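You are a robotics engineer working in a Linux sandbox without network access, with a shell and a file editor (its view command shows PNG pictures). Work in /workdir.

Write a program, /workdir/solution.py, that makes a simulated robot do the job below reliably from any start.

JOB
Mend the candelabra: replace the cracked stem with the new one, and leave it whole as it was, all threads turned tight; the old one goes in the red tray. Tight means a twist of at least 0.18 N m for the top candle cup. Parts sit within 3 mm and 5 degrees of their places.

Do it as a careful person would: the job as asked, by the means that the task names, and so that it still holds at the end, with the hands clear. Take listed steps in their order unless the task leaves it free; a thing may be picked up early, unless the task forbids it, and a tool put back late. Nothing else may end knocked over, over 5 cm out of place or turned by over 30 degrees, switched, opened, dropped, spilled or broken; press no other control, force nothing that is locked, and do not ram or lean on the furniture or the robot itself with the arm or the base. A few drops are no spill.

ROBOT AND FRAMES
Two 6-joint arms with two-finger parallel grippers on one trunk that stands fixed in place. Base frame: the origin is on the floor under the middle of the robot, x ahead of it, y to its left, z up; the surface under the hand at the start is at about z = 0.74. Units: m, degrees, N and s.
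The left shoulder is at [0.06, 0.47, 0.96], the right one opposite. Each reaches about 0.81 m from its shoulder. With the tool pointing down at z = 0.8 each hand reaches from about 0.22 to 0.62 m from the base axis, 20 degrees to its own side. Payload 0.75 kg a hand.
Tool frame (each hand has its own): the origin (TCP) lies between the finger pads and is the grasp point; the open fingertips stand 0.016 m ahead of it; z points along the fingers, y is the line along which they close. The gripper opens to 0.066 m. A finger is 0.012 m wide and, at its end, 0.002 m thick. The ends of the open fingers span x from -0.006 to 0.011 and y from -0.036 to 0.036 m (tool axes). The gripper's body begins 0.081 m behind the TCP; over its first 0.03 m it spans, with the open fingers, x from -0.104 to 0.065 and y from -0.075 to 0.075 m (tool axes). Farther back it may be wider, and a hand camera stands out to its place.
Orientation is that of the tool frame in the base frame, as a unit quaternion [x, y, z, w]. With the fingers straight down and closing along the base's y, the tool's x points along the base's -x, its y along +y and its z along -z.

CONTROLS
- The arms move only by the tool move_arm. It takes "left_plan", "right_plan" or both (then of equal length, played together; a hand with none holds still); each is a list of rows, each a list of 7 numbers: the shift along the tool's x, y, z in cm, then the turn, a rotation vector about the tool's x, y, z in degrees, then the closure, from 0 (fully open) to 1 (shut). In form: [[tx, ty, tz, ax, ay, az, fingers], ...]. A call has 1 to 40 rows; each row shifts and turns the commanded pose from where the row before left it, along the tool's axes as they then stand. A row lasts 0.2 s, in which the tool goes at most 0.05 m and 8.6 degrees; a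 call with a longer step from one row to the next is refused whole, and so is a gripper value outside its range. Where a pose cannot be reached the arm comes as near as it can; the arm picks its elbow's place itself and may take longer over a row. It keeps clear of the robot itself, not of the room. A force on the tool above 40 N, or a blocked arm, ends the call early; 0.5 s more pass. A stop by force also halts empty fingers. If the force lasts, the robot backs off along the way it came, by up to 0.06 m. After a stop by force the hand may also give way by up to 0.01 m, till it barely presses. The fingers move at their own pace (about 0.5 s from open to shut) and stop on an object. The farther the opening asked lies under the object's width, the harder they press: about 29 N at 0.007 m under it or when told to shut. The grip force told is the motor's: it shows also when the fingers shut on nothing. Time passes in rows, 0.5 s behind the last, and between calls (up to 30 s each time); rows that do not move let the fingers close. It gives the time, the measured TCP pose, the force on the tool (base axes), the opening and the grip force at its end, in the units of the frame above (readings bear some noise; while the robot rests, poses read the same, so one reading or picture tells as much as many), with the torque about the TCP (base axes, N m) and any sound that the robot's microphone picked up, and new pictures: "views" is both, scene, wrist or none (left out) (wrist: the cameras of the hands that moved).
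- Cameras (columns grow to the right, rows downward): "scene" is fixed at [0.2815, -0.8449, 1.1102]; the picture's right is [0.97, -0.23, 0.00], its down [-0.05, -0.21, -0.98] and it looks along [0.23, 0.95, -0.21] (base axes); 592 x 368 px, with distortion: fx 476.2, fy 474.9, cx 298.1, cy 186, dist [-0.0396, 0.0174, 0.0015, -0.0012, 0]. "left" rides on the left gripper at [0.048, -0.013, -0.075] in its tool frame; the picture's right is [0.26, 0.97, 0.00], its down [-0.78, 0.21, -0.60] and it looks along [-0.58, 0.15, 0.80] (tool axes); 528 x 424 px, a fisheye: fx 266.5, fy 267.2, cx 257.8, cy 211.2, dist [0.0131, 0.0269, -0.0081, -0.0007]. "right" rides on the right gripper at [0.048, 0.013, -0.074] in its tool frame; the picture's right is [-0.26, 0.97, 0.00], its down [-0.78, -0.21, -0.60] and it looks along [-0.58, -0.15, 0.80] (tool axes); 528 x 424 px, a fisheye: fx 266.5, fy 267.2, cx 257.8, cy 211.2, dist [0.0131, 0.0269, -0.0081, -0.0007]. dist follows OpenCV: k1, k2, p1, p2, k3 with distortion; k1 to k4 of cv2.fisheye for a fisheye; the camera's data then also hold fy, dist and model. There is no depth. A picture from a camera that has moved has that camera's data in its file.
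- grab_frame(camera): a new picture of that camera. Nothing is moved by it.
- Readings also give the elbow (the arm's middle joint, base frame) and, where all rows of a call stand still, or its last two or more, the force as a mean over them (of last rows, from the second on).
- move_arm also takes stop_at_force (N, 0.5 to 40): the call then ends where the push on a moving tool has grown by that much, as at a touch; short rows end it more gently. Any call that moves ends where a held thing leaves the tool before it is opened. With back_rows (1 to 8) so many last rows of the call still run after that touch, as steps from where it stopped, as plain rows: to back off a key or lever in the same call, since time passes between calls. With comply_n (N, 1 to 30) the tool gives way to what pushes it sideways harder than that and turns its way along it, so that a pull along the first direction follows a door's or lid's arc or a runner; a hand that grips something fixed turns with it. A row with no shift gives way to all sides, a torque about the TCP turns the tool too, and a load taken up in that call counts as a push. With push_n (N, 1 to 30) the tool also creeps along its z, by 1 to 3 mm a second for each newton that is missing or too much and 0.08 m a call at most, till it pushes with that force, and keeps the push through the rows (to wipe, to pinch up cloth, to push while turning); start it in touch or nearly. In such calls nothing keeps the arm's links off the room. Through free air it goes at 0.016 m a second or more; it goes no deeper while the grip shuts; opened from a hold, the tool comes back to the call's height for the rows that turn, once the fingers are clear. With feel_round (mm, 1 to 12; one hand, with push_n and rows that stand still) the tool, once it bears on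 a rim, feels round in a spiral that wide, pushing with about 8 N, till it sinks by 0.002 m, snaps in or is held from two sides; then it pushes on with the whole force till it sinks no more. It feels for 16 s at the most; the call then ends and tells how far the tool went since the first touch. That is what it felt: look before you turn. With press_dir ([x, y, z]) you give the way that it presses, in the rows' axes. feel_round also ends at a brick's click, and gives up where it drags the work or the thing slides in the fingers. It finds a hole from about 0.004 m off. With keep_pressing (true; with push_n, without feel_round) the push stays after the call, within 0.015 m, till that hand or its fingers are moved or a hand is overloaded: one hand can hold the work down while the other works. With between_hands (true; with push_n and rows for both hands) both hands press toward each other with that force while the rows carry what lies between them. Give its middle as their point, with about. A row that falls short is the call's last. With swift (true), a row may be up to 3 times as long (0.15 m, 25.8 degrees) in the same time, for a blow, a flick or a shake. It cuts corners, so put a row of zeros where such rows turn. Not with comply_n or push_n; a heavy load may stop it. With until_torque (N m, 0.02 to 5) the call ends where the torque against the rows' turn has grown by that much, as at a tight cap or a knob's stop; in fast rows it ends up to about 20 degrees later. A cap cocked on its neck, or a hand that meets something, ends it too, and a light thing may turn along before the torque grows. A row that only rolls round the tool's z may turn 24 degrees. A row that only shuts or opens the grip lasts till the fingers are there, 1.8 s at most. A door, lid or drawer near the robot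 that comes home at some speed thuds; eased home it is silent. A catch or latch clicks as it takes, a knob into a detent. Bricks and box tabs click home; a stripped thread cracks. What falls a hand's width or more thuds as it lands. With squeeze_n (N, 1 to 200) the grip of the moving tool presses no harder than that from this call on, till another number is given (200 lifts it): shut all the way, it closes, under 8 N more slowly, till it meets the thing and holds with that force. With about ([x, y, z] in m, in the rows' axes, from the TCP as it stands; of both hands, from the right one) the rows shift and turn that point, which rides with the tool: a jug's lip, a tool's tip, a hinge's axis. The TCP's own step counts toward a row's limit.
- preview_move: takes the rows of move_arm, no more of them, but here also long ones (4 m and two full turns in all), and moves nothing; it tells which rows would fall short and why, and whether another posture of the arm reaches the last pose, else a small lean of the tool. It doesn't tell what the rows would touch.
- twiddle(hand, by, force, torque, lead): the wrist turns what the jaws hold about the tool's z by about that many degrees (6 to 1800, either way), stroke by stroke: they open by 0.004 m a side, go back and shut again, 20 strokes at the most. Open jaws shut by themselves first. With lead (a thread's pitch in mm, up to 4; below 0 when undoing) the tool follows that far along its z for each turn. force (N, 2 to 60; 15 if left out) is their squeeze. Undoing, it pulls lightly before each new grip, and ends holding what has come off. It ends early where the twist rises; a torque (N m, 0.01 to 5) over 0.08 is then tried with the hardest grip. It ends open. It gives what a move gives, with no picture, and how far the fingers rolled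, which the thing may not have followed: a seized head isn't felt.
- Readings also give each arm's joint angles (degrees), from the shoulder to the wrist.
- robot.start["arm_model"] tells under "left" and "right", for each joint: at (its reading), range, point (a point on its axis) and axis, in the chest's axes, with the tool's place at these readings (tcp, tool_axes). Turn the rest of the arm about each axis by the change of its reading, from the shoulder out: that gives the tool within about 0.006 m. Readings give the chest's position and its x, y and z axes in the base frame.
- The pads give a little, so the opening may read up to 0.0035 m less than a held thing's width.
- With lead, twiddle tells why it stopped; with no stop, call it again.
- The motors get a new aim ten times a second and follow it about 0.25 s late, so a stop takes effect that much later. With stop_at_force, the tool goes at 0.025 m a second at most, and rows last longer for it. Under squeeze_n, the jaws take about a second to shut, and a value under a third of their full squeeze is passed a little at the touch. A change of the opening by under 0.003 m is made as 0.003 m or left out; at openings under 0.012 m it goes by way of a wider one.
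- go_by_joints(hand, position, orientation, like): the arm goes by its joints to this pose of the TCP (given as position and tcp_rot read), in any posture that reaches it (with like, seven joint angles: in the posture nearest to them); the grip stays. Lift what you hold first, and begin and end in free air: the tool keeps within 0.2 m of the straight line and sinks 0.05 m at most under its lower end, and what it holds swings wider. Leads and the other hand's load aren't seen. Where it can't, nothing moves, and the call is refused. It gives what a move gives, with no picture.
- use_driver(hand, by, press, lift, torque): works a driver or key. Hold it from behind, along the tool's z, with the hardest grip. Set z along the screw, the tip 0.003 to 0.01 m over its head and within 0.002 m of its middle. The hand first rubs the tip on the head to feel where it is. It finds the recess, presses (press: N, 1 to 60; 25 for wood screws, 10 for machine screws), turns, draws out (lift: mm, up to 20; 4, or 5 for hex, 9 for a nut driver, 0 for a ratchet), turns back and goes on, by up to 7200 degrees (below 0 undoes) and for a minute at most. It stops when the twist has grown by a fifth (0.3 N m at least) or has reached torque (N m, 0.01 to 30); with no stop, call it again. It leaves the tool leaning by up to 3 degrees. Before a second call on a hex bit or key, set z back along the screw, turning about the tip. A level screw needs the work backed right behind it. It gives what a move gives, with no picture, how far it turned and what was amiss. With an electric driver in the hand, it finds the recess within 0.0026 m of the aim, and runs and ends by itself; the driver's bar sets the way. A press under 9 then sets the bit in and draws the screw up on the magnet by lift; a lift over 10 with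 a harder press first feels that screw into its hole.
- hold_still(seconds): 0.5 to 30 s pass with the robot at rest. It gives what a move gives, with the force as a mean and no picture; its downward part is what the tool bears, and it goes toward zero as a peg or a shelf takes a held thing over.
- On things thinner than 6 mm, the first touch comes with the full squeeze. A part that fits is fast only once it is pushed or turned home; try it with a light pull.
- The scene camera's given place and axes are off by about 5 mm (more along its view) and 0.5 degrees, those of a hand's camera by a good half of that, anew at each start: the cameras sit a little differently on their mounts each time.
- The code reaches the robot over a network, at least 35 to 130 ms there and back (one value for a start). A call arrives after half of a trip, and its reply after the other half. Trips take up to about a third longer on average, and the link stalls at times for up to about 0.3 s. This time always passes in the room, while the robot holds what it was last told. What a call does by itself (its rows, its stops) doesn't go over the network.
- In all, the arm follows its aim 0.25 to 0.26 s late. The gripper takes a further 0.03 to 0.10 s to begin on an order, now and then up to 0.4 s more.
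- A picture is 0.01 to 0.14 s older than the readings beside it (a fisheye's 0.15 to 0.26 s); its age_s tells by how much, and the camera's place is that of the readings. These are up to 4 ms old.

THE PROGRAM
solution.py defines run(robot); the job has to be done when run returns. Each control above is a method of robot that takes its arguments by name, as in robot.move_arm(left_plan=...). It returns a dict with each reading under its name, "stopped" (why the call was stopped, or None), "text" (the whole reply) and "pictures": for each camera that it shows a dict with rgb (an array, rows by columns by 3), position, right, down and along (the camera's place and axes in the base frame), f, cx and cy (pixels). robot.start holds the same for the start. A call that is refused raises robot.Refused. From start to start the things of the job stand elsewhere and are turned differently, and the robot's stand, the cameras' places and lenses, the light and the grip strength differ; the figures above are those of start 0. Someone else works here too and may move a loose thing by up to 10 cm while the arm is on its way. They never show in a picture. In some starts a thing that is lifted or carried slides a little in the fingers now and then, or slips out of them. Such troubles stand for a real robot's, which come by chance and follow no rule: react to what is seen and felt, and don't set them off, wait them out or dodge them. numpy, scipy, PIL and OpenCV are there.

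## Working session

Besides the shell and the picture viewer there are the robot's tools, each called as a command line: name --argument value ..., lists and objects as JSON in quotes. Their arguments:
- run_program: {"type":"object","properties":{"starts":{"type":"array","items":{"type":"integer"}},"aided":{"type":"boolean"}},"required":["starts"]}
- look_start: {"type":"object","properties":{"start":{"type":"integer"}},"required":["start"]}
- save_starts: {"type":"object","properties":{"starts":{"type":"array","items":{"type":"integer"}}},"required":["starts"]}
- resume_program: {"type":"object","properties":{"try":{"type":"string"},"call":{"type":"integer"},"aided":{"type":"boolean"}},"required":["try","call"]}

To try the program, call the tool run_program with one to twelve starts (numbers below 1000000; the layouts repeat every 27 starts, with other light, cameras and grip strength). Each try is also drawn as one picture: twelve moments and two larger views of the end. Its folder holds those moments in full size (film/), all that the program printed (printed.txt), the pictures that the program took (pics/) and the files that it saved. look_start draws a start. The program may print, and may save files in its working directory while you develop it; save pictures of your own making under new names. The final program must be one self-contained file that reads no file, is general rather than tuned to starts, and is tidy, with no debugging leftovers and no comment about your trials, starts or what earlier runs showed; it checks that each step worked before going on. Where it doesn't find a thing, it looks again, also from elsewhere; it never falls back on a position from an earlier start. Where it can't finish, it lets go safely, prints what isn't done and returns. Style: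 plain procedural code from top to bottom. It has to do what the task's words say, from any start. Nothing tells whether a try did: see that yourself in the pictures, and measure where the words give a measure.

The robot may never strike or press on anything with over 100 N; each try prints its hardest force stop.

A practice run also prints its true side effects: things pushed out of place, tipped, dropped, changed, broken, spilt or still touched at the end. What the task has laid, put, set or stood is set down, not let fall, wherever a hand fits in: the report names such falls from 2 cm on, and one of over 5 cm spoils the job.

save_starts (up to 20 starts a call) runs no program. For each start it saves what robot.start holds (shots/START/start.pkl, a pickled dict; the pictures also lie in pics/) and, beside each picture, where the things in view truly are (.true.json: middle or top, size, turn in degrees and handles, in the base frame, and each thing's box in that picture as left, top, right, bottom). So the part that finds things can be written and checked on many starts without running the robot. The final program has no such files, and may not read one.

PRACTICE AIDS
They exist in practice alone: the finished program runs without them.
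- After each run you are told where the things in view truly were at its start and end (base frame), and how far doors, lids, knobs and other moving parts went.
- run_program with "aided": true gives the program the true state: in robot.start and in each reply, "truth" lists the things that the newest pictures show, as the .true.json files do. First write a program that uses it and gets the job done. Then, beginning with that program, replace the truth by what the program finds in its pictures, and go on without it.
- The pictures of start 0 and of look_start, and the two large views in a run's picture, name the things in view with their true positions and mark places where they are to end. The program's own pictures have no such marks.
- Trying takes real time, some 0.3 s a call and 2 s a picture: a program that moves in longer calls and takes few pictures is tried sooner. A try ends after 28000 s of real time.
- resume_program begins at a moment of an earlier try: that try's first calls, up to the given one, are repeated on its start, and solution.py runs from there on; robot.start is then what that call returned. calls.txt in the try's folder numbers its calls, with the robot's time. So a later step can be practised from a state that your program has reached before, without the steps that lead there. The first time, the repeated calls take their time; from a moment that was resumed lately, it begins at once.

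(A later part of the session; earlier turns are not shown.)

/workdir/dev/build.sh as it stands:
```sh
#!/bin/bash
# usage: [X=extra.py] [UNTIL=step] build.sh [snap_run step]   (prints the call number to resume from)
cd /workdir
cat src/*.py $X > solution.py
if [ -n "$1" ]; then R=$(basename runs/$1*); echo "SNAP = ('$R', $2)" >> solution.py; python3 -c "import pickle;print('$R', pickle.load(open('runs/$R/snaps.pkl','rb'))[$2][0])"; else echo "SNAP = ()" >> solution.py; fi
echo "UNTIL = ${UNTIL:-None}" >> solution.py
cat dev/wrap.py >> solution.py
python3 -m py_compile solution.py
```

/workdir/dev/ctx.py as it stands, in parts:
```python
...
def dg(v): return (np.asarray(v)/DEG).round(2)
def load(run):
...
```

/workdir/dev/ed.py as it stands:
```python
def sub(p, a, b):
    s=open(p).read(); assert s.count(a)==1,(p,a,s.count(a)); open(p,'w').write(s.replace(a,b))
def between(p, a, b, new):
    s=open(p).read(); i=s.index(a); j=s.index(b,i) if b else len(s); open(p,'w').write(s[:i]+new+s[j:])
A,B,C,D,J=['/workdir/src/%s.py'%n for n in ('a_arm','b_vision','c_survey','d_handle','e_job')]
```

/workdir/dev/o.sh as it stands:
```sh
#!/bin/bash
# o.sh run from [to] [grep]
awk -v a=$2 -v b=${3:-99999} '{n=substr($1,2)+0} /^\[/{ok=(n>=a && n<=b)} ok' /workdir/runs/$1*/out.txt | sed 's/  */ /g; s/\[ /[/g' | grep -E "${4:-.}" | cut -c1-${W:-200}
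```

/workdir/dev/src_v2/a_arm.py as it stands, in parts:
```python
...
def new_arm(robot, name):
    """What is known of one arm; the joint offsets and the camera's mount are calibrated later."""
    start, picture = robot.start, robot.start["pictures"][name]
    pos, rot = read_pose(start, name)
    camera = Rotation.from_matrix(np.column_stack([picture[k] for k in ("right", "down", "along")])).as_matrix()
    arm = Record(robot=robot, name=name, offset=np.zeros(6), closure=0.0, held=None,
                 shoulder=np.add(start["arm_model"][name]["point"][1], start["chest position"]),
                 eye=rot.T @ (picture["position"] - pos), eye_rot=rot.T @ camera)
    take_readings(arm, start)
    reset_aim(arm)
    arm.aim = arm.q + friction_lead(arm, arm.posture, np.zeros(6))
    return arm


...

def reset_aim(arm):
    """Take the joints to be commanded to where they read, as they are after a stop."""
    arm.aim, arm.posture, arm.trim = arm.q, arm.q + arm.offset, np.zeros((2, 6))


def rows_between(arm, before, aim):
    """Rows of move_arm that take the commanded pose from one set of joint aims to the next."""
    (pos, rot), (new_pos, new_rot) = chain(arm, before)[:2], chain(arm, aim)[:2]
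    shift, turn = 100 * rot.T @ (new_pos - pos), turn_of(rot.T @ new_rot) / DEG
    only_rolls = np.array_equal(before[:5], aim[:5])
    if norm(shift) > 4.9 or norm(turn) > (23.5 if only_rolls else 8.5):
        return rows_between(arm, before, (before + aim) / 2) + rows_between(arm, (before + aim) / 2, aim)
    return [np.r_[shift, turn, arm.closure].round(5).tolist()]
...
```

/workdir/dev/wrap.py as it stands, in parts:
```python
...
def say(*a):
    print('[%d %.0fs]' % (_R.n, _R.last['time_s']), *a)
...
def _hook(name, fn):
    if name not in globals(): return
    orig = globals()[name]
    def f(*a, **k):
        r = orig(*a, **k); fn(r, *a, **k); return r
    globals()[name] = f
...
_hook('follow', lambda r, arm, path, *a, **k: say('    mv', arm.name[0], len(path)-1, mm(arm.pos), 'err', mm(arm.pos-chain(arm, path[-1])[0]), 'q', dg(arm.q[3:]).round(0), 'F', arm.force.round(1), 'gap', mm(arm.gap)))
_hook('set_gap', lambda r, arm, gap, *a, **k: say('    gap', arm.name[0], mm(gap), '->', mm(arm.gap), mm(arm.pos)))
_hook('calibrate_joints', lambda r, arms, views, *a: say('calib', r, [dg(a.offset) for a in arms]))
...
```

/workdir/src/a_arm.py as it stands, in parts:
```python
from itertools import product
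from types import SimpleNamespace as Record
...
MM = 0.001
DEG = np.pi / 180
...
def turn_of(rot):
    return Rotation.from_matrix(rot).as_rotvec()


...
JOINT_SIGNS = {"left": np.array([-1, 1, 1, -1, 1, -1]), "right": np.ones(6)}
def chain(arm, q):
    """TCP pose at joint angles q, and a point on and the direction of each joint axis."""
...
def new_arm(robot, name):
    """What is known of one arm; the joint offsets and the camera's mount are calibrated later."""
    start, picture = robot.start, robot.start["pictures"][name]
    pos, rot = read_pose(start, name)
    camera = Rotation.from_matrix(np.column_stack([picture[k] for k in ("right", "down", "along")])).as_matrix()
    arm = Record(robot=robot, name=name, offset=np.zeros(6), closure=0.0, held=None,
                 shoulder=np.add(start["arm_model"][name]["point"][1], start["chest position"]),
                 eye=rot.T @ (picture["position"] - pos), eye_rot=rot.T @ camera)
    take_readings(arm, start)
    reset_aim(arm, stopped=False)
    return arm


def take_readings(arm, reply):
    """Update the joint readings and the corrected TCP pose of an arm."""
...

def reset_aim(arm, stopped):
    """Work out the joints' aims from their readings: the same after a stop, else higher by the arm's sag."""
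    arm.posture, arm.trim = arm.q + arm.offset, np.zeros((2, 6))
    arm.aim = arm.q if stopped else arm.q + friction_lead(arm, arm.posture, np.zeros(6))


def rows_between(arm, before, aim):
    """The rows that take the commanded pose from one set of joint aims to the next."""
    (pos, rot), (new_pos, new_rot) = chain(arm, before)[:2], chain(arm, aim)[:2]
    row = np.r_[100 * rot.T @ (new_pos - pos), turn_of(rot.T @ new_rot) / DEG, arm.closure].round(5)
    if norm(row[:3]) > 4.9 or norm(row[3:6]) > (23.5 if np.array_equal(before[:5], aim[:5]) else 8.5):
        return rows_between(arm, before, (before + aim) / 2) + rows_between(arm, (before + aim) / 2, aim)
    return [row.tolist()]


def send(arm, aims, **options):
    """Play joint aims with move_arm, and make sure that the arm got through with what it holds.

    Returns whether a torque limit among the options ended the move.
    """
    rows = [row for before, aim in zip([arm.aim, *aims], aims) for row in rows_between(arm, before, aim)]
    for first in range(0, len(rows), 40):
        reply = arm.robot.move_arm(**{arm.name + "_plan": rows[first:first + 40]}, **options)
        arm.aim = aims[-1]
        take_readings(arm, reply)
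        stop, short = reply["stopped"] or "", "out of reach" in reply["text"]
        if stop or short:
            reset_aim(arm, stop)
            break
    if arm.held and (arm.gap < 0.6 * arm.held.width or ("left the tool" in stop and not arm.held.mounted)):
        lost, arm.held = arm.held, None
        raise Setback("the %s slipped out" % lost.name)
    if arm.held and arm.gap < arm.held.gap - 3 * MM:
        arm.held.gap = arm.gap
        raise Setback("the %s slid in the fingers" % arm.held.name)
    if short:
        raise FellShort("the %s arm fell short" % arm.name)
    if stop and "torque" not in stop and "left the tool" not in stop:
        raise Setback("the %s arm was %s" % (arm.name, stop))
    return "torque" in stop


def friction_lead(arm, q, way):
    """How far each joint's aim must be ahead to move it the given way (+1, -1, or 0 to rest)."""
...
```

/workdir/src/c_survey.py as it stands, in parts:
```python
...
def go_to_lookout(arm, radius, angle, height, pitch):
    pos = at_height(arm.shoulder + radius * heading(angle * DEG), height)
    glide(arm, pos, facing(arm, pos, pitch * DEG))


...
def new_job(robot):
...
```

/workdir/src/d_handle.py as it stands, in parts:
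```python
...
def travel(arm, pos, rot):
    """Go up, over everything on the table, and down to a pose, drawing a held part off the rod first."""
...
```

```bash
cd /workdir && cat > /tmp/q.py <<'EOF'
exec(open('/workdir/dev/ctx.py').read())
for d in sorted(glob.glob('/workdir/runs/03[1-3]*')):
    if not os.path.exists(d+'/log.pkl') or 'out of reach' not in open(d+'/out.txt').read(): continue
    L=pickle.load(open(d+'/log.pkl','rb'))
    class R: start=L[0][2]
    for name in ('left','right'):
        arm=new_arm(R(),name); seg=[]; prev=None
        if not any(name+'_plan' in e[1] and 'out of reach' in e[2]['text'] for e in L): continue
        def flush():
            if seg: print('     n',len(seg),'drift',np.mean(seg,axis=0).round(1))
            seg.clear()
        for i,e in enumerate(L):
            if name+'_plan' in e[1] and 'torque' in (e[2]['stopped'] or ''): break
            if name+'_plan' in e[1]:
                q0=arm.q; take_readings(arm,e[2]); arm.posture=arm.q
                if 'out of reach' in e[2]['text'] or e[2]['stopped']:
                    flush(); print(d[-12:],name,i,'moved',dg(arm.q-q0).round(1),'q',dg(arm.q[3:]).round(),[l for l in e[2]['text'].split('\n') if 'reach' in l or 'stopped' in l][0][-95:])
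                elif 'aim' in e[2]:
                    p,r=chain(arm,e[2]['aim'])[:2]; p2,r2=chain(arm,arm.q+friction_lead(arm,arm.q,np.zeros(6)))[:2]
                    seg.append(np.r_[(p-p2)/MM,turn_of(r@r2.T)/DEG])
        flush()
EOF
python3 /tmp/q.py
```

```text
     n 37 drift [-0.4 -1.1 -0.7 -0.2 -0.   0.4]
031_start105 right 411 moved [-3.2 -2.3  0.2  2.4  5.7 -2.4] q [ 12.  -1. -12.] row 1 (row 1: the arm can't take that pose from this posture; short by 0.007 m and 1.0 degrees)
     n 16 drift [ 1.1  2.8 -2.5 -0.1  0.3 -0. ]
     n 93 drift [-1.5  0.1 -1.8  0.2  0.4  0.1]
031_start107 left 130 moved [-0.  -1.1 -4.2 -0.1  5.3  0.6] q [ 3. 63.  5.]  in row 7 (left hand): the held thing left the tool; the commanded pose is now the measured one
     n 21 drift [-1.2  0.7 -9.   1.1  0.9 -0.1]
031_start107 left 170 moved [ 36.8 -55.1  67.4  -0.6 -11.7   0.7] q [ 2. 58.  5.] in row 13 (left hand): the held thing left the tool; the commanded pose is now the measured one
     n 92 drift [-4.5  0.6 -4.1 -0.   0.6 -0.1]
031_start107 left 325 moved [  0.1 -16.4 -16.9  -1.   32.8   0.5] q [ 2. 61.  5.]  in row 7 (left hand): the held thing left the tool; the commanded pose is now the measured one
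     n 26 drift [-1.2  0.7 -6.6  0.5  1.2  0. ]
031_start107 left 393 moved [ -2.8   7.9   9.    7.  -28.6  -7.1] q [11.  1. -2.] row 5 (row 5: the arm can't take that pose from this posture; short by 0.006 m and 1.0 degrees)
     n 16 drift [ 2.7 -2.5  7.7 -0.7 -0.7  0.2]
031_start107 left 425 moved [  0.2 -16.6 -10.2  -0.2  26.3   0.4] q [   3.   71. -122.]  in row 6 (left hand): the held thing left the tool; the commanded pose is now the measured one
     n 29 drift [-1.8  1.5 -6.8  0.6  0.9 -0.1]
     n 17 drift [-1.3  2.3 -0.5  0.1  0.2 -0.2]
031_start107 right 289 moved [  0.4  10.6   8.9   4.2 -19.8  -4.1] q [ 7.  0. -7.] row 6 (row 6: the arm can't take that pose from this posture; short by 0.019 m and 1.0 degrees)
     n 46 drift [ 0.1  0.6  9.1  0.8 -0.5 -0.2]
     n 175 drift [ 0.7  0.3  1.1 -0.1 -0.1 -0. ]
/031_start87 left 231 moved [11.5 -8.7  6.3 -5.9  9.2  6. ] q [-8.  0.  7.] row 4 (row 4: the arm can't take that pose from this posture; short by 0.036 m and 5.0 degrees)
     n 29 drift [ 1.4 -2.4  0.1  0.  -0.2 -0. ]
/031_start87 left 291 moved [-13.1  10.7 -16.    1.2   4.9  -1.2] q [ 0. -5. -2.]  in row 6 (left hand): the held thing left the tool; the commanded pose is now the measured one
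     n 41 drift [-0.9  2.6 -5.8  1.3  0.7  0.1]
/031_start87 left 369 moved [  1.   18.2  19.   -0.9 -37.    1.1] q [-1. 22. -1.] e arm can: row 9 (row 9: the arm would meet the robot's body; short by 0.018 m and 0.0 degrees)
/031_start87 left 370 moved [ 0. -0.  0.  0.  0.  0.] q [-1. 22. -1.] he arm can: row 1 (row 1: the arm would meet the robot's body; short by 0.02 m and 1.0 degrees)
/031_start87 left 371 moved [-0.  0.  0. -0. -0. -0.] q [-1. 22. -1.] he arm can: row 1 (row 1: the arm would meet the robot's body; short by 0.02 m and 1.0 degrees)
     n 12 drift [-0.4  1.2  2.5 -0.4 -0.1  0. ]
/031_start87 left 401 moved [ -0.7  17.7  20.    0.8 -37.9  -1.4] q [-0. 22. -1.] e arm can: row 9 (row 9: the arm would meet the robot's body; short by 0.018 m and 0.0 degrees)
/031_start87 left 402 moved [-0.  0.  0. -0. -0. -0.] q [-0. 22. -1.] he arm can: row 1 (row 1: the arm would meet the robot's body; short by 0.02 m and 1.0 degrees)
/031_start87 left 403 moved [-0. -0.  0. -0. -0. -0.] q [-0. 22. -1.] e arm can: row 1 (row 1: the arm would meet the robot's body; short by 0.021 m and 1.0 degrees)
     n 3 drift [-0.  -1.2  2.5 -0.3 -0.1 -0.1]
     n 362 drift [-0.  -0.6  1.7  0.1 -0.2  0.1]
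     n 27 drift [-0.4 -0.2  0.  -0.   0.1  0. ]
/031_start97 right 302 moved [-3.7 -3.3  0.4  1.9  7.1 -1.6] q [  5.  -0. -11.] row 2 (row 2: the arm can't take that pose from this posture; short by 0.035 m and 5.0 degrees)
     n 15 drift [-1.3  2.3 -1.9 -0.1  0.  -0. ]
/031_start97 right 451 moved [-3.1 -3.4  0.7 -9.1  7.   9.5] q [-10.  -0.   5.] row 2 (row 2: the arm can't take that pose from this posture; short by 0.036 m and 4.0 degrees)
     n 4 drift [ 0.7  3.5 -4.6  0.3  0.3 -0.3]
     n 29 drift [ 0.1  0.5 -0.4 -0.   0.1  0.1]
/032_start45 right 326 moved [-2.7 -3.2  0.4  1.4  6.9 -1.7] q [ 1. -0. -4.] row 2 (row 2: the arm can't take that pose from this posture; short by 0.031 m and 5.0 degrees)
     n 16 drift [ 0.7  4.6 -3.6 -0.3  0.1  0.3]
     n 147 drift [-0.5  0.1 -0.2  0.   0.1  0.1]
/033_start42 left 204 moved [ 7.4 -5.2  3.2 -9.7  5.9  9.7] q [-6. -0. 14.] row 2 (row 2: the arm can't take that pose from this posture; short by 0.008 m and 1.0 degrees)
     n 217 drift [ 0.7 -3.6  1.2 -0.1 -0.1 -0.3]
     n 220 drift [-0.1 -0.1  1.4 -0.1 -0.1  0. ]
/033_start48 left 341 moved [-0.  -6.8 -0.3 -2.4  7.2  2.4] q [ 3. 13. -1.]  in row 6 (left hand): the held thing left the tool; the commanded pose is now the measured one
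     n 104 drift [-2.1  0.8 -2.3  0.1  0.5  0.1]
/033_start48 left 505 moved [  0.2   0.   -0.1   0.   -0.1 287.1] q [  2.  82. 130.] in row 13 (left hand): the held thing left the tool; the commanded pose is now the measured one
     n 20 drift [-0.8  0.6 -3.9  0.4  0.4 -0.1]
     n 116 drift [-0.5  0.3 -0.3  0.1  0.1  0. ]
/033_start85 left 163 moved [ 13.8  15.7 -51.3  -0.   34.8   0.6] q [-0. 77.  3.] in row 25 (left hand): the held thing left the tool; the commanded pose is now the measured one
     n 76 drift [-2.5  1.3 -7.9  0.7  1.3 -0. ]
/033_start85 left 310 moved [ -0.  -29.5  18.1   9.  -18.4  -8.9] q [10.  1. -7.] w 14 (row 14: the arm can't take that pose from this posture; short by 0.004 m and 4.0 degrees)
     n 147 drift [-0.5 -3.2  1.6 -0.1 -0.  -0.2]
```

```bash
cd /workdir; grep -h "Setback" runs/033*/out.txt | sort | uniq -c; grep -c Setback runs/033*/out.txt | tr '\n' ' '
```

```text
      2 Setback: the arm piece slipped out.
      1 Setback: the candelabra is not where it was.
      1 Setback: the candle cup is not between the fingers.
      3 Setback: the new stem is not where it was.
runs/033_start101/out.txt:0 runs/033_start105/out.txt:0 runs/033_start107/out.txt:0 runs/033_start38/out.txt:0 runs/033_start42/out.txt:2 runs/033_start46/out.txt:0 runs/033_start48/out.txt:3 runs/033_start49/out.txt:0 runs/033_start52/out.txt:0 runs/033_start85/out.txt:2 
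```

```bash
cd /workdir
for s in 48 85; do echo == $s; grep -E "Setback|GRIP|SPOT|FOUND|!!" runs/033_start$s/out.txt | sed 's/  */ /g; s/\[ /[/g' | cut -c1-190; done; W=160 dev/o.sh 033_start48 499 509 | sed -E 's/; (new|collar|piece|ball|pan) [^;]*//g';  grep -B4 "candelabra is not" runs/033_start42/out.txt | sed 's/  */ /g' | cut -c1-170
```

```text
== 48
[25 46s] FOUND new stem [442. 289. 774.] axis [0. 0. 1.] mounted False sc 0.73
[227 427s] GRIP new stem left z [0.27 -0.16 -0.95] y [0.51 0.86 0. ] q [-24. 25. 118. -6. 19. 12.] effort 0.1 crowd 0.0 {'pitch': 1.26, 'tilt': 0.0, 'regrips': 0.0}
[229 431s] GRIP new stem left z [0.27 -0.16 -0.95] y [0.51 0.86 0. ] q [-24. 25. 118. -6. 19. 12.] effort 0.0 crowd 0.0 {'pitch': 1.26, 'tilt': 0.0, 'regrips': 0.0}
Setback: the new stem is not where it was.
[268 497s] FOUND new stem [421. 50. 777.] axis [0. 0. 1.] mounted False sc 0.64
[270 512s] GRIP new stem left z [0.15 -0.27 -0.95] y [0.87 0.49 0. ] q [-48. 43. 82. -6. 38. 17.] effort 0.2 crowd 0.0 {'pitch': 1.26, 'tilt': 0.0, 'regrips': 0.0}
[272 516s] GRIP new stem left z [0.15 -0.27 -0.95] y [0.87 0.49 0. ] q [-48. 44. 81. -6. 38. 17.] effort 0.0 crowd 0.0 {'pitch': 1.26, 'tilt': 0.0, 'regrips': 0.0}
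[341 645s] !! stopped in row 6 (left hand): the held thing left the tool; the commanded pose is now the measured one ['stopped in row 6 (left hand): the held thing left the tool; the command
Setback: the arm piece slipped out.
[366 680s] FOUND arm piece [327. 374. 749.] axis [0. 0. 1.] mounted False sc 0.68
[505 965s] !! stopped in row 13 (left hand): the held thing left the tool; the commanded pose is now the measured one ['stopped in row 13 (left hand): the held thing left the tool; the comma
[530 1010s] !! stopped in row 3 (left hand): the torque grew by the amount asked; the commanded pose is now the measured one ['stopped in row 3 (left hand): the torque grew by the amount ask
Setback: the candle cup is not between the fingers.
[555 1043s] !! None ["left hand out of reach, approached as far as the arm can: row 6 (row 6: the arm can't take that pose from this posture; short by 0.01 m and 2.0 degrees)"]
[559 1050s] FOUND candle cup [426. 157. 935.] axis [0. 0. 1.] mounted True sc 0.69
[573 1080s] !! stopped in row 3 (left hand): the torque grew by the amount asked; the commanded pose is now the measured one ['stopped in row 3 (left hand): the torque grew by the amount ask
== 85
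[25 48s] FOUND new stem [551. 349. 772.] axis [0. 0. 1.] mounted False sc 0.75
[163 310s] !! stopped in row 25 (left hand): the held thing left the tool; the commanded pose is now the measured one ['heard: thud', 'stopped in row 25 (left hand): the held thing left the 
Setback: the arm piece slipped out.
[187 344s] FOUND arm piece [587. 149. 748.] axis [0. 0. 1.] mounted False sc 0.75
[209 410s] GRIP arm piece left z [0.15 -0.27 -0.95] y [0.87 0.49 0. ] q [-28. 60. 54. -12. 52. 39.] effort 0.5 crowd 0.0 {'pitch': 1.26, 'tilt': 0.0, 'regrips': 0.0}
[211 416s] GRIP arm piece left z [0.15 -0.27 -0.95] y [0.87 0.49 0. ] q [-28. 60. 53. -12. 52. 39.] effort 0.0 crowd 0.0 {'pitch': 1.26, 'tilt': 0.0, 'regrips': 0.0}
[264 524s] GRIP new stem left z [0.3 -0.08 -0.95] y [0.25 0.97 0. ] q [-14. 37. 96. -1. 30. 1.] effort 0.0 crowd 0.0 {'pitch': 1.26, 'tilt': 0.0, 'regrips': 0.0}
Setback: the new stem is not where it was.
[291 564s] FOUND new stem [613. 384. 771.] axis [0. 0. 1.] mounted False sc 0.76
[293 579s] GRIP new stem left z [0.41 0.23 -0.88] y [-0.48 0.88 0. ] q [-16. 44. 84. 34. 36. -70.] effort 0.7 crowd 0.0 {'pitch': 1.08, 'tilt': 0.0, 'regrips': 0.0}
[295 585s] GRIP new stem left z [0.41 0.23 -0.88] y [-0.48 0.88 0. ] q [-16. 44. 84. 34. 36. -70.] effort 0.0 crowd 0.0 {'pitch': 1.08, 'tilt': 0.0, 'regrips': 0.0}
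[310 614s] !! None ["left hand out of reach, approached as far as the arm can: row 14 (row 14: the arm can't take that pose from this posture; short by 0.004 m and 4.0 degrees)"]
[525 1018s] !! stopped in row 2 (left hand): the torque grew by the amount asked; the commanded pose is now the measured one ['stopped in row 2 (left hand): the torque grew by the amount ask
[499 951s] gap l 0 -> 28.7 [426.1 157.3 951.5]
[500 955s] roll 157.37 lag 0.54 [425.7 156.8 951.3] F [1.4 -2. -0.6] Tr 0.03 gap 29.0
[501 956s] gap l 44.5 -> 44.9 [425.9 157.1 951.3]
[502 959s] roll -156.62 lag -0.48 [426.1 157.2 951.6] F [-0.2 -0.4 -0.8] Tr -0.01 gap 44.9
[503 959s] TRUTH collar 420 158 840 y-26 t0; cup 420 159 937 y-12 t0
[503 959s] fit#382 l brass1 [426.5 157.2 907. ] tilt [-0.1 0.1] yaw 10 sc 0.66 sup 0.51 n 86
[503 959s] fit#383 l brass1 [427.4 156.2 907.7] tilt [-0.2 -0.1] yaw 8 sc 0.73 sup 0.75 n 87
[503 959s] fit#384 l brass3 [427.2 155.7 923.6] tilt [0.5 -0.9] yaw 65 sc 0.75 sup 0.85 n 158
[504 961s] gap l 0 -> 29.9 [426.1 157. 951.8]
[505 965s] !! stopped in row 13 (left hand): the held thing left the tool; the commanded pose is now the measured one ['stopped in row 13 (left hand): the held 
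[505 965s] roll 129.96 lag 0.0 [427.4 157.9 951.7] F [0.2 -0.5 -0.4] Tr 0.00 gap 28.7
[506 965s] gap l 44.5 -> 44.9 [427.4 157.9 951.8]
[507 968s] roll -156.65 lag -0.39 [427.5 157.6 951.6] F [2. -1.1 0.8] Tr 0.03 gap 44.9
[508 968s] TRUTH piece 419 158 870 y-25 t0; cup 420 159 936 y90 t0
[508 968s] fit#385 l brass1 [426. 157.3 905.4] tilt [-0.1 0. ] yaw 12 sc 0.70 sup 0.59 n 80
[508 968s] fit#386 l brass1 [427.8 156.2 907.6] tilt [-0.3 -0.2] yaw 7 sc 0.72 sup 0.73 n 89
[508 968s] fit#387 l brass3 [427.3 155.8 921.9] tilt [0.6 0.4] yaw 138 sc 0.72 sup 0.78 n 154
[509 970s] mv l 1 [426.9 157.4 951.8] err [0.6 -0.3 3.9] q [2. 82. -157.] F [-1.7 2.1 -1.7] gap 44.9
[281 554s] mv l 4 [470.1 41.1 962. ] err [ 1.5 1.4 -0. ] q [ 5. -9. 4.] F [ 0.1 0.6 -2. ] gap 50.0
[282 554s] TRUTH new 466 44 957 y-146 t0
[282 554s] fit#248 r brass4 [479.7 45.4 727.3] tilt [-0.3 0.2] yaw 0 sc 0.16 sup 0.19 n 119
[282 554s] fit#249 r brass4 [479.1 46.1 727.6] tilt [-0.3 0.1] yaw -0 sc 0.16 sup 0.18 n 119
Setback: the candelabra is not where it was.
```

```bash
cd /workdir && cat > /tmp/e7.py <<'EOF'
exec(open('dev/ed.py').read())
between(A, 'def reset_aim', 'def rows_between', '''def reset_aim(arm):
    """Rows count from the commanded pose; make that known by commanding the pose that just holds the arm where it is."""
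    arm.posture, arm.trim = arm.q + arm.offset, np.zeros((2, 6))
    arm.aim = arm.q + friction_lead(arm, arm.posture, np.zeros(6))
    pos, rot = chain(arm, arm.aim)[:2]
    like = np.insert(arm.aim * JOINT_SIGNS[arm.name] / DEG, 2, 0)
    with suppress(arm.robot.Refused):
        take_readings(arm, arm.robot.go_by_joints(hand=arm.name, position=pos.tolist(), like=like.tolist(),
                                                  orientation=Rotation.from_matrix(rot).as_quat().tolist()))


''')
sub(A, 'reset_aim(arm, stopped=False)', 'reset_aim(arm)')
sub(A, 'reset_aim(arm, stop)', 'reset_aim(arm)')
sub(A, 'from itertools', 'from contextlib import suppress\nfrom itertools')
sub('/workdir/dev/wrap.py', "_hook('set_gap'", "_hook('reset_aim', lambda r, arm: say('ANCHOR', arm.name[0], _R.log[-1][0], 'moved', dg(arm.q + arm.offset - arm.posture)))\n_hook('set_gap'")
EOF
python3 /tmp/e7.py; cat > dev/x2.py <<'EOF'


def run(robot):
    job = new_job(robot)
    for arm in (job.left, job.right):
        for k in range(5):
            ds = []
            for r, b, z, p in ((0.45, 10, 1.0, 25), (0.45, 10, 0.9, 25), (0.45, 10, 1.05, 25), (0.4, 0, 1.0, 72), (0.5, 5, 0.95, 45)):
                go_to_lookout(arm, r + 0.02 * k, b * (1 if arm is job.right else -1), z, p)
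                p, r = chain(arm, arm.aim)[:2]; p2, r2 = chain(arm, arm.q + friction_lead(arm, arm.q, np.zeros(6)))[:2]
                ds.append(np.r_[(p - p2) / MM, turn_of(r @ r2.T) / DEG])
            say('DRIFT', np.mean(ds, axis=0).round(1))
            if k % 2 == 0:
                take_readings(arm, robot.move_arm(**{arm.name + '_plan': [[1, 1, -1, 2, 0, 0, 0]] + [[0] * 7] * 2}))
                reset_aim(arm)
                say(robot.log[-1][2]['text'][:150].replace('\n', '|'))
EOF
X=dev/x2.py dev/build.sh; W=170 dev/o.sh 033_start42 250 281 'brass4|FOUND|PLAN|HOLD|TRUTH foot|brass2' | tail -22
```

```text
[253 485s] FOUND new stem [558. 289. 774.] axis [0. 0. 1.] mounted False sc 0.73
[253 485s] PLAN foot [450.7 53.5] relay [350. -55.] [('crac', 0, [350, -55]), ('new ', 1, [350, -55]), ('coll', 0, [365, 265]), ('arm ', 0, [555, 155]), ('ball', 0, [300,
[255 500s] PLAN foot [450.7 53.5] relay [350. -55.] [('crac', 0, [350, -55]), ('new ', 1, [350, -55]), ('coll', 0, [365, 265]), ('arm ', 0, [555, 155]), ('ball', 0, [300,
[266 522s] HOLD [14. -0.1 35. ] pitch 71.9 side 0.3
[270 528s] PLAN foot [450.7 53.5] relay [350. -55.] [('crac', 0, [350, -55]), ('new ', 0, [350, -55]), ('coll', 0, [365, 265]), ('arm ', 0, [555, 155]), ('ball', 0, [300,
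[279 547s] HOLD [33.5 -0.5 18. ] pitch 25.0 side 0.0
[279 547s] fit#247 l brass4 [470.1 39.3 731.1] tilt [-0.1 -0.5] yaw -1 sc 0.70 sup 0.79 n 37
```

run_program --starts '[42]' --aided true

```text
start 42: the program ran to its end; ended at 154 s after 64 calls; force stops 0; side effects: none; picture: runs/034_start42/film.png
truly, at the start (base frame, m): candelabra foot middle [0.446, 0.056, 0.833], turned -50.0 degrees; new stem middle [0.473, 0.295, 0.773], turned -109.0 degrees; brass collar middle [0.446, 0.056, 0.84], turned -50.0 degrees; brass arm piece middle [0.446, 0.056, 0.87], turned -50.0 degrees; white china ball middle [0.446, 0.056, 0.887], turned -50.0 degrees; brass drip pan middle [0.446, 0.056, 0.909], turned -50.0 degrees; top candle cup middle [0.446, 0.056, 0.933], turned -50.0 degrees; cracked stem middle [0.446, 0.056, 0.8], turned -50.0 degrees; scrap tray top [0.517, -0.123, 0.744], turned -81.0 degrees; red tray middle [0.517, -0.123, 0.754], turned -81.0 degrees; cedar block middle [0.295, -0.385, 0.779], turned -73.0 degrees; brush middle [0.37, -0.385, 0.784], turned -88.0 degrees; folded grey shorts middle [0.336, -0.382, 0.763], turned -89.0 degrees
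truly, at the end (base frame, m): candelabra foot middle [0.446, 0.056, 0.833], turned -50.0 degrees; new stem middle [0.473, 0.295, 0.773], turned -109.0 degrees; brass collar middle [0.446, 0.056, 0.84], turned -50.0 degrees; brass arm piece middle [0.446, 0.056, 0.87], turned -50.0 degrees; white china ball middle [0.446, 0.056, 0.887], turned -50.0 degrees; brass drip pan middle [0.446, 0.056, 0.909], turned -50.0 degrees; top candle cup middle [0.446, 0.056, 0.933], turned -50.0 degrees; cracked stem middle [0.446, 0.056, 0.8], turned -50.0 degrees; scrap tray top [0.517, -0.123, 0.744], turned -81.0 degrees; green t-shirt middle [0.57, -0.351, 0.776], its own corners (two of the hem, then the upper outer ends) [[0.491, -0.355, 0.745], [0.563, -0.347, 0.745], [0.619, -0.449, 0.745], [0.515, -0.274, 0.745]], the middle of its top edge [0.654, -0.374, 0.749], 21% lying open; blue shorts middle [0.571, 0.53, 0.775], its own corners (two of the hem, then the upper outer ends) [[0.522, 0.546, 0.745], [0.564, 0.43, 0.745], [0.605, 0.478, 0.745], [0.602, 0.523, 0.745]], the middle of its top edge [0.665, 0.559, 0.749], 26% lying open; white tray middle [0.567, -0.36, 0.765], turned -90.0 degrees; tub middle [0.567, 0.53, 0.777], turned -90.0 degrees; box leaflet middle [0.779, 0.345, 0.873], turned -90.0 degrees; candelabra leaflet middle [0.779, -0.175, 0.873], turned -90.0 degrees; brush middle [0.37, -0.385, 0.784], turned -88.0 degrees
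 real 122 s cpu 1
```

```bash
cd /workdir && W=150 dev/o.sh 034 0 99 'ANCHOR|DRIFT|!!'; python3 dev/fits.py 033_start42 2 1 247 248
```

```text
[1 1s] ANCHOR l go_by_joints moved [0.01 -0.01 0.01 0. 0.01 0. ]
[2 2s] ANCHOR r go_by_joints moved [-0.01 0.03 -0.06 0.08 0.14 0. ]
[7 17s] DRIFT [-0.1 -0.2 -0.2 -0. -0. -0. ]
[9 19s] ANCHOR l go_by_joints moved [0.01 -0. 0.01 -0.05 -0.03 -0.03]
[14 33s] DRIFT [0.1 0.3 -0.1 0. 0. 0.1]
[19 46s] DRIFT [0. -0.3 0.3 0. 0. -0.1]
[21 48s] ANCHOR l go_by_joints moved [0.01 -0.04 0.01 -0.27 0.01 0.33]
[26 62s] DRIFT [-0. 0. -0.1 0. -0. 0. ]
[31 76s] DRIFT [0.1 0.1 -0. 0.1 0. -0. ]
[33 78s] ANCHOR l go_by_joints moved [0.01 -0.01 0.01 -0.1 -0.1 0.1 ]
[38 94s] DRIFT [-0.1 -0.2 -0.5 0. 0. -0.1]
[40 96s] ANCHOR r go_by_joints moved [0. -0.01 0.01 0. 0. 0. ]
[45 109s] DRIFT [-0.3 0.1 -0.1 0. -0. 0. ]
[50 122s] DRIFT [0.2 -0.7 -0.1 -0. 0.1 -0.1]
[52 124s] ANCHOR r go_by_joints moved [-0. -0.01 -0.02 -0.59 -0.1 0.61]
[57 138s] DRIFT [0. 0.2 -0.2 0. 0. -0. ]
[62 152s] DRIFT [0.2 0.2 -0.1 0.1 0. 0.1]
[64 154s] ANCHOR r go_by_joints moved [0. -0.01 0.06 0.05 -0.17 0.04]
```

View /workdir/dev/m.png

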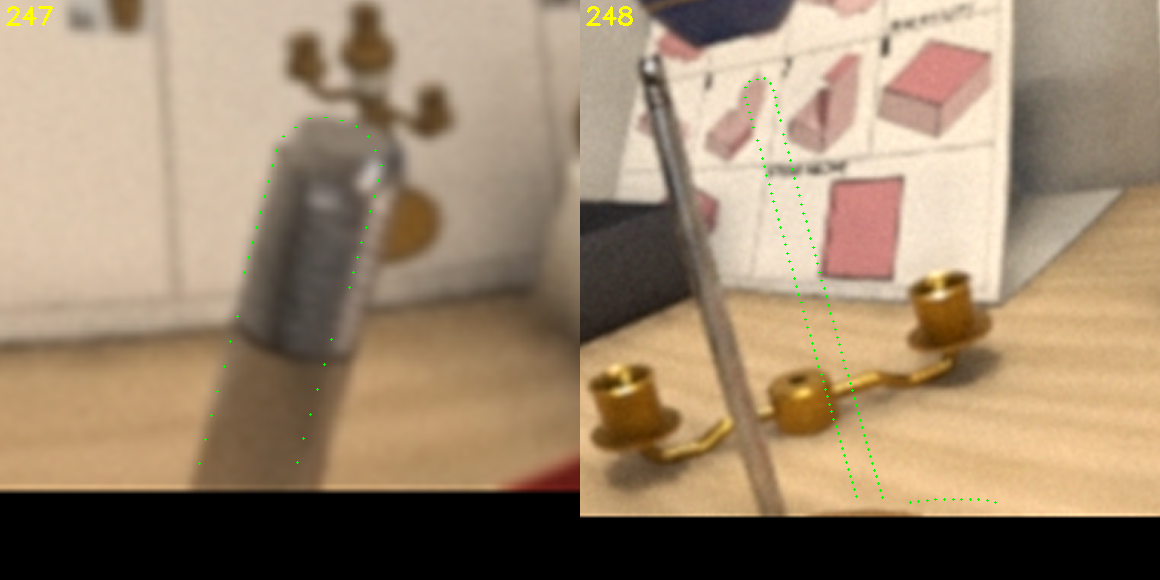

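```bash
cd /workdir && ls && wc -l src/*.py && cat dev/build.sh
```

```text
__pycache__
dev
pics
runs
shots
solution.py
src
start0
  338 src/a_arm.py
  390 src/b_vision.py
  485 src/c_survey.py
  464 src/d_handle.py
  150 src/e_job.py
 1827 total
#!/bin/bash
# usage: [X=extra.py] [UNTIL=step] build.sh [snap_run step]   (prints the call number to resume from)
cd /workdir
cat src/*.py $X > solution.py
if [ -n "$1" ]; then R=$(basename runs/$1*); echo "SNAP = ('$R', $2)" >> solution.py; python3 -c "import pickle;print('$R', pickle.load(open('runs/$R/snaps.pkl','rb'))[$2][0])"; else echo "SNAP = ()" >> solution.py; fi
echo "UNTIL = ${UNTIL:-None}" >> solution.py
cat dev/wrap.py >> solution.py
python3 -m py_compile solution.py
```

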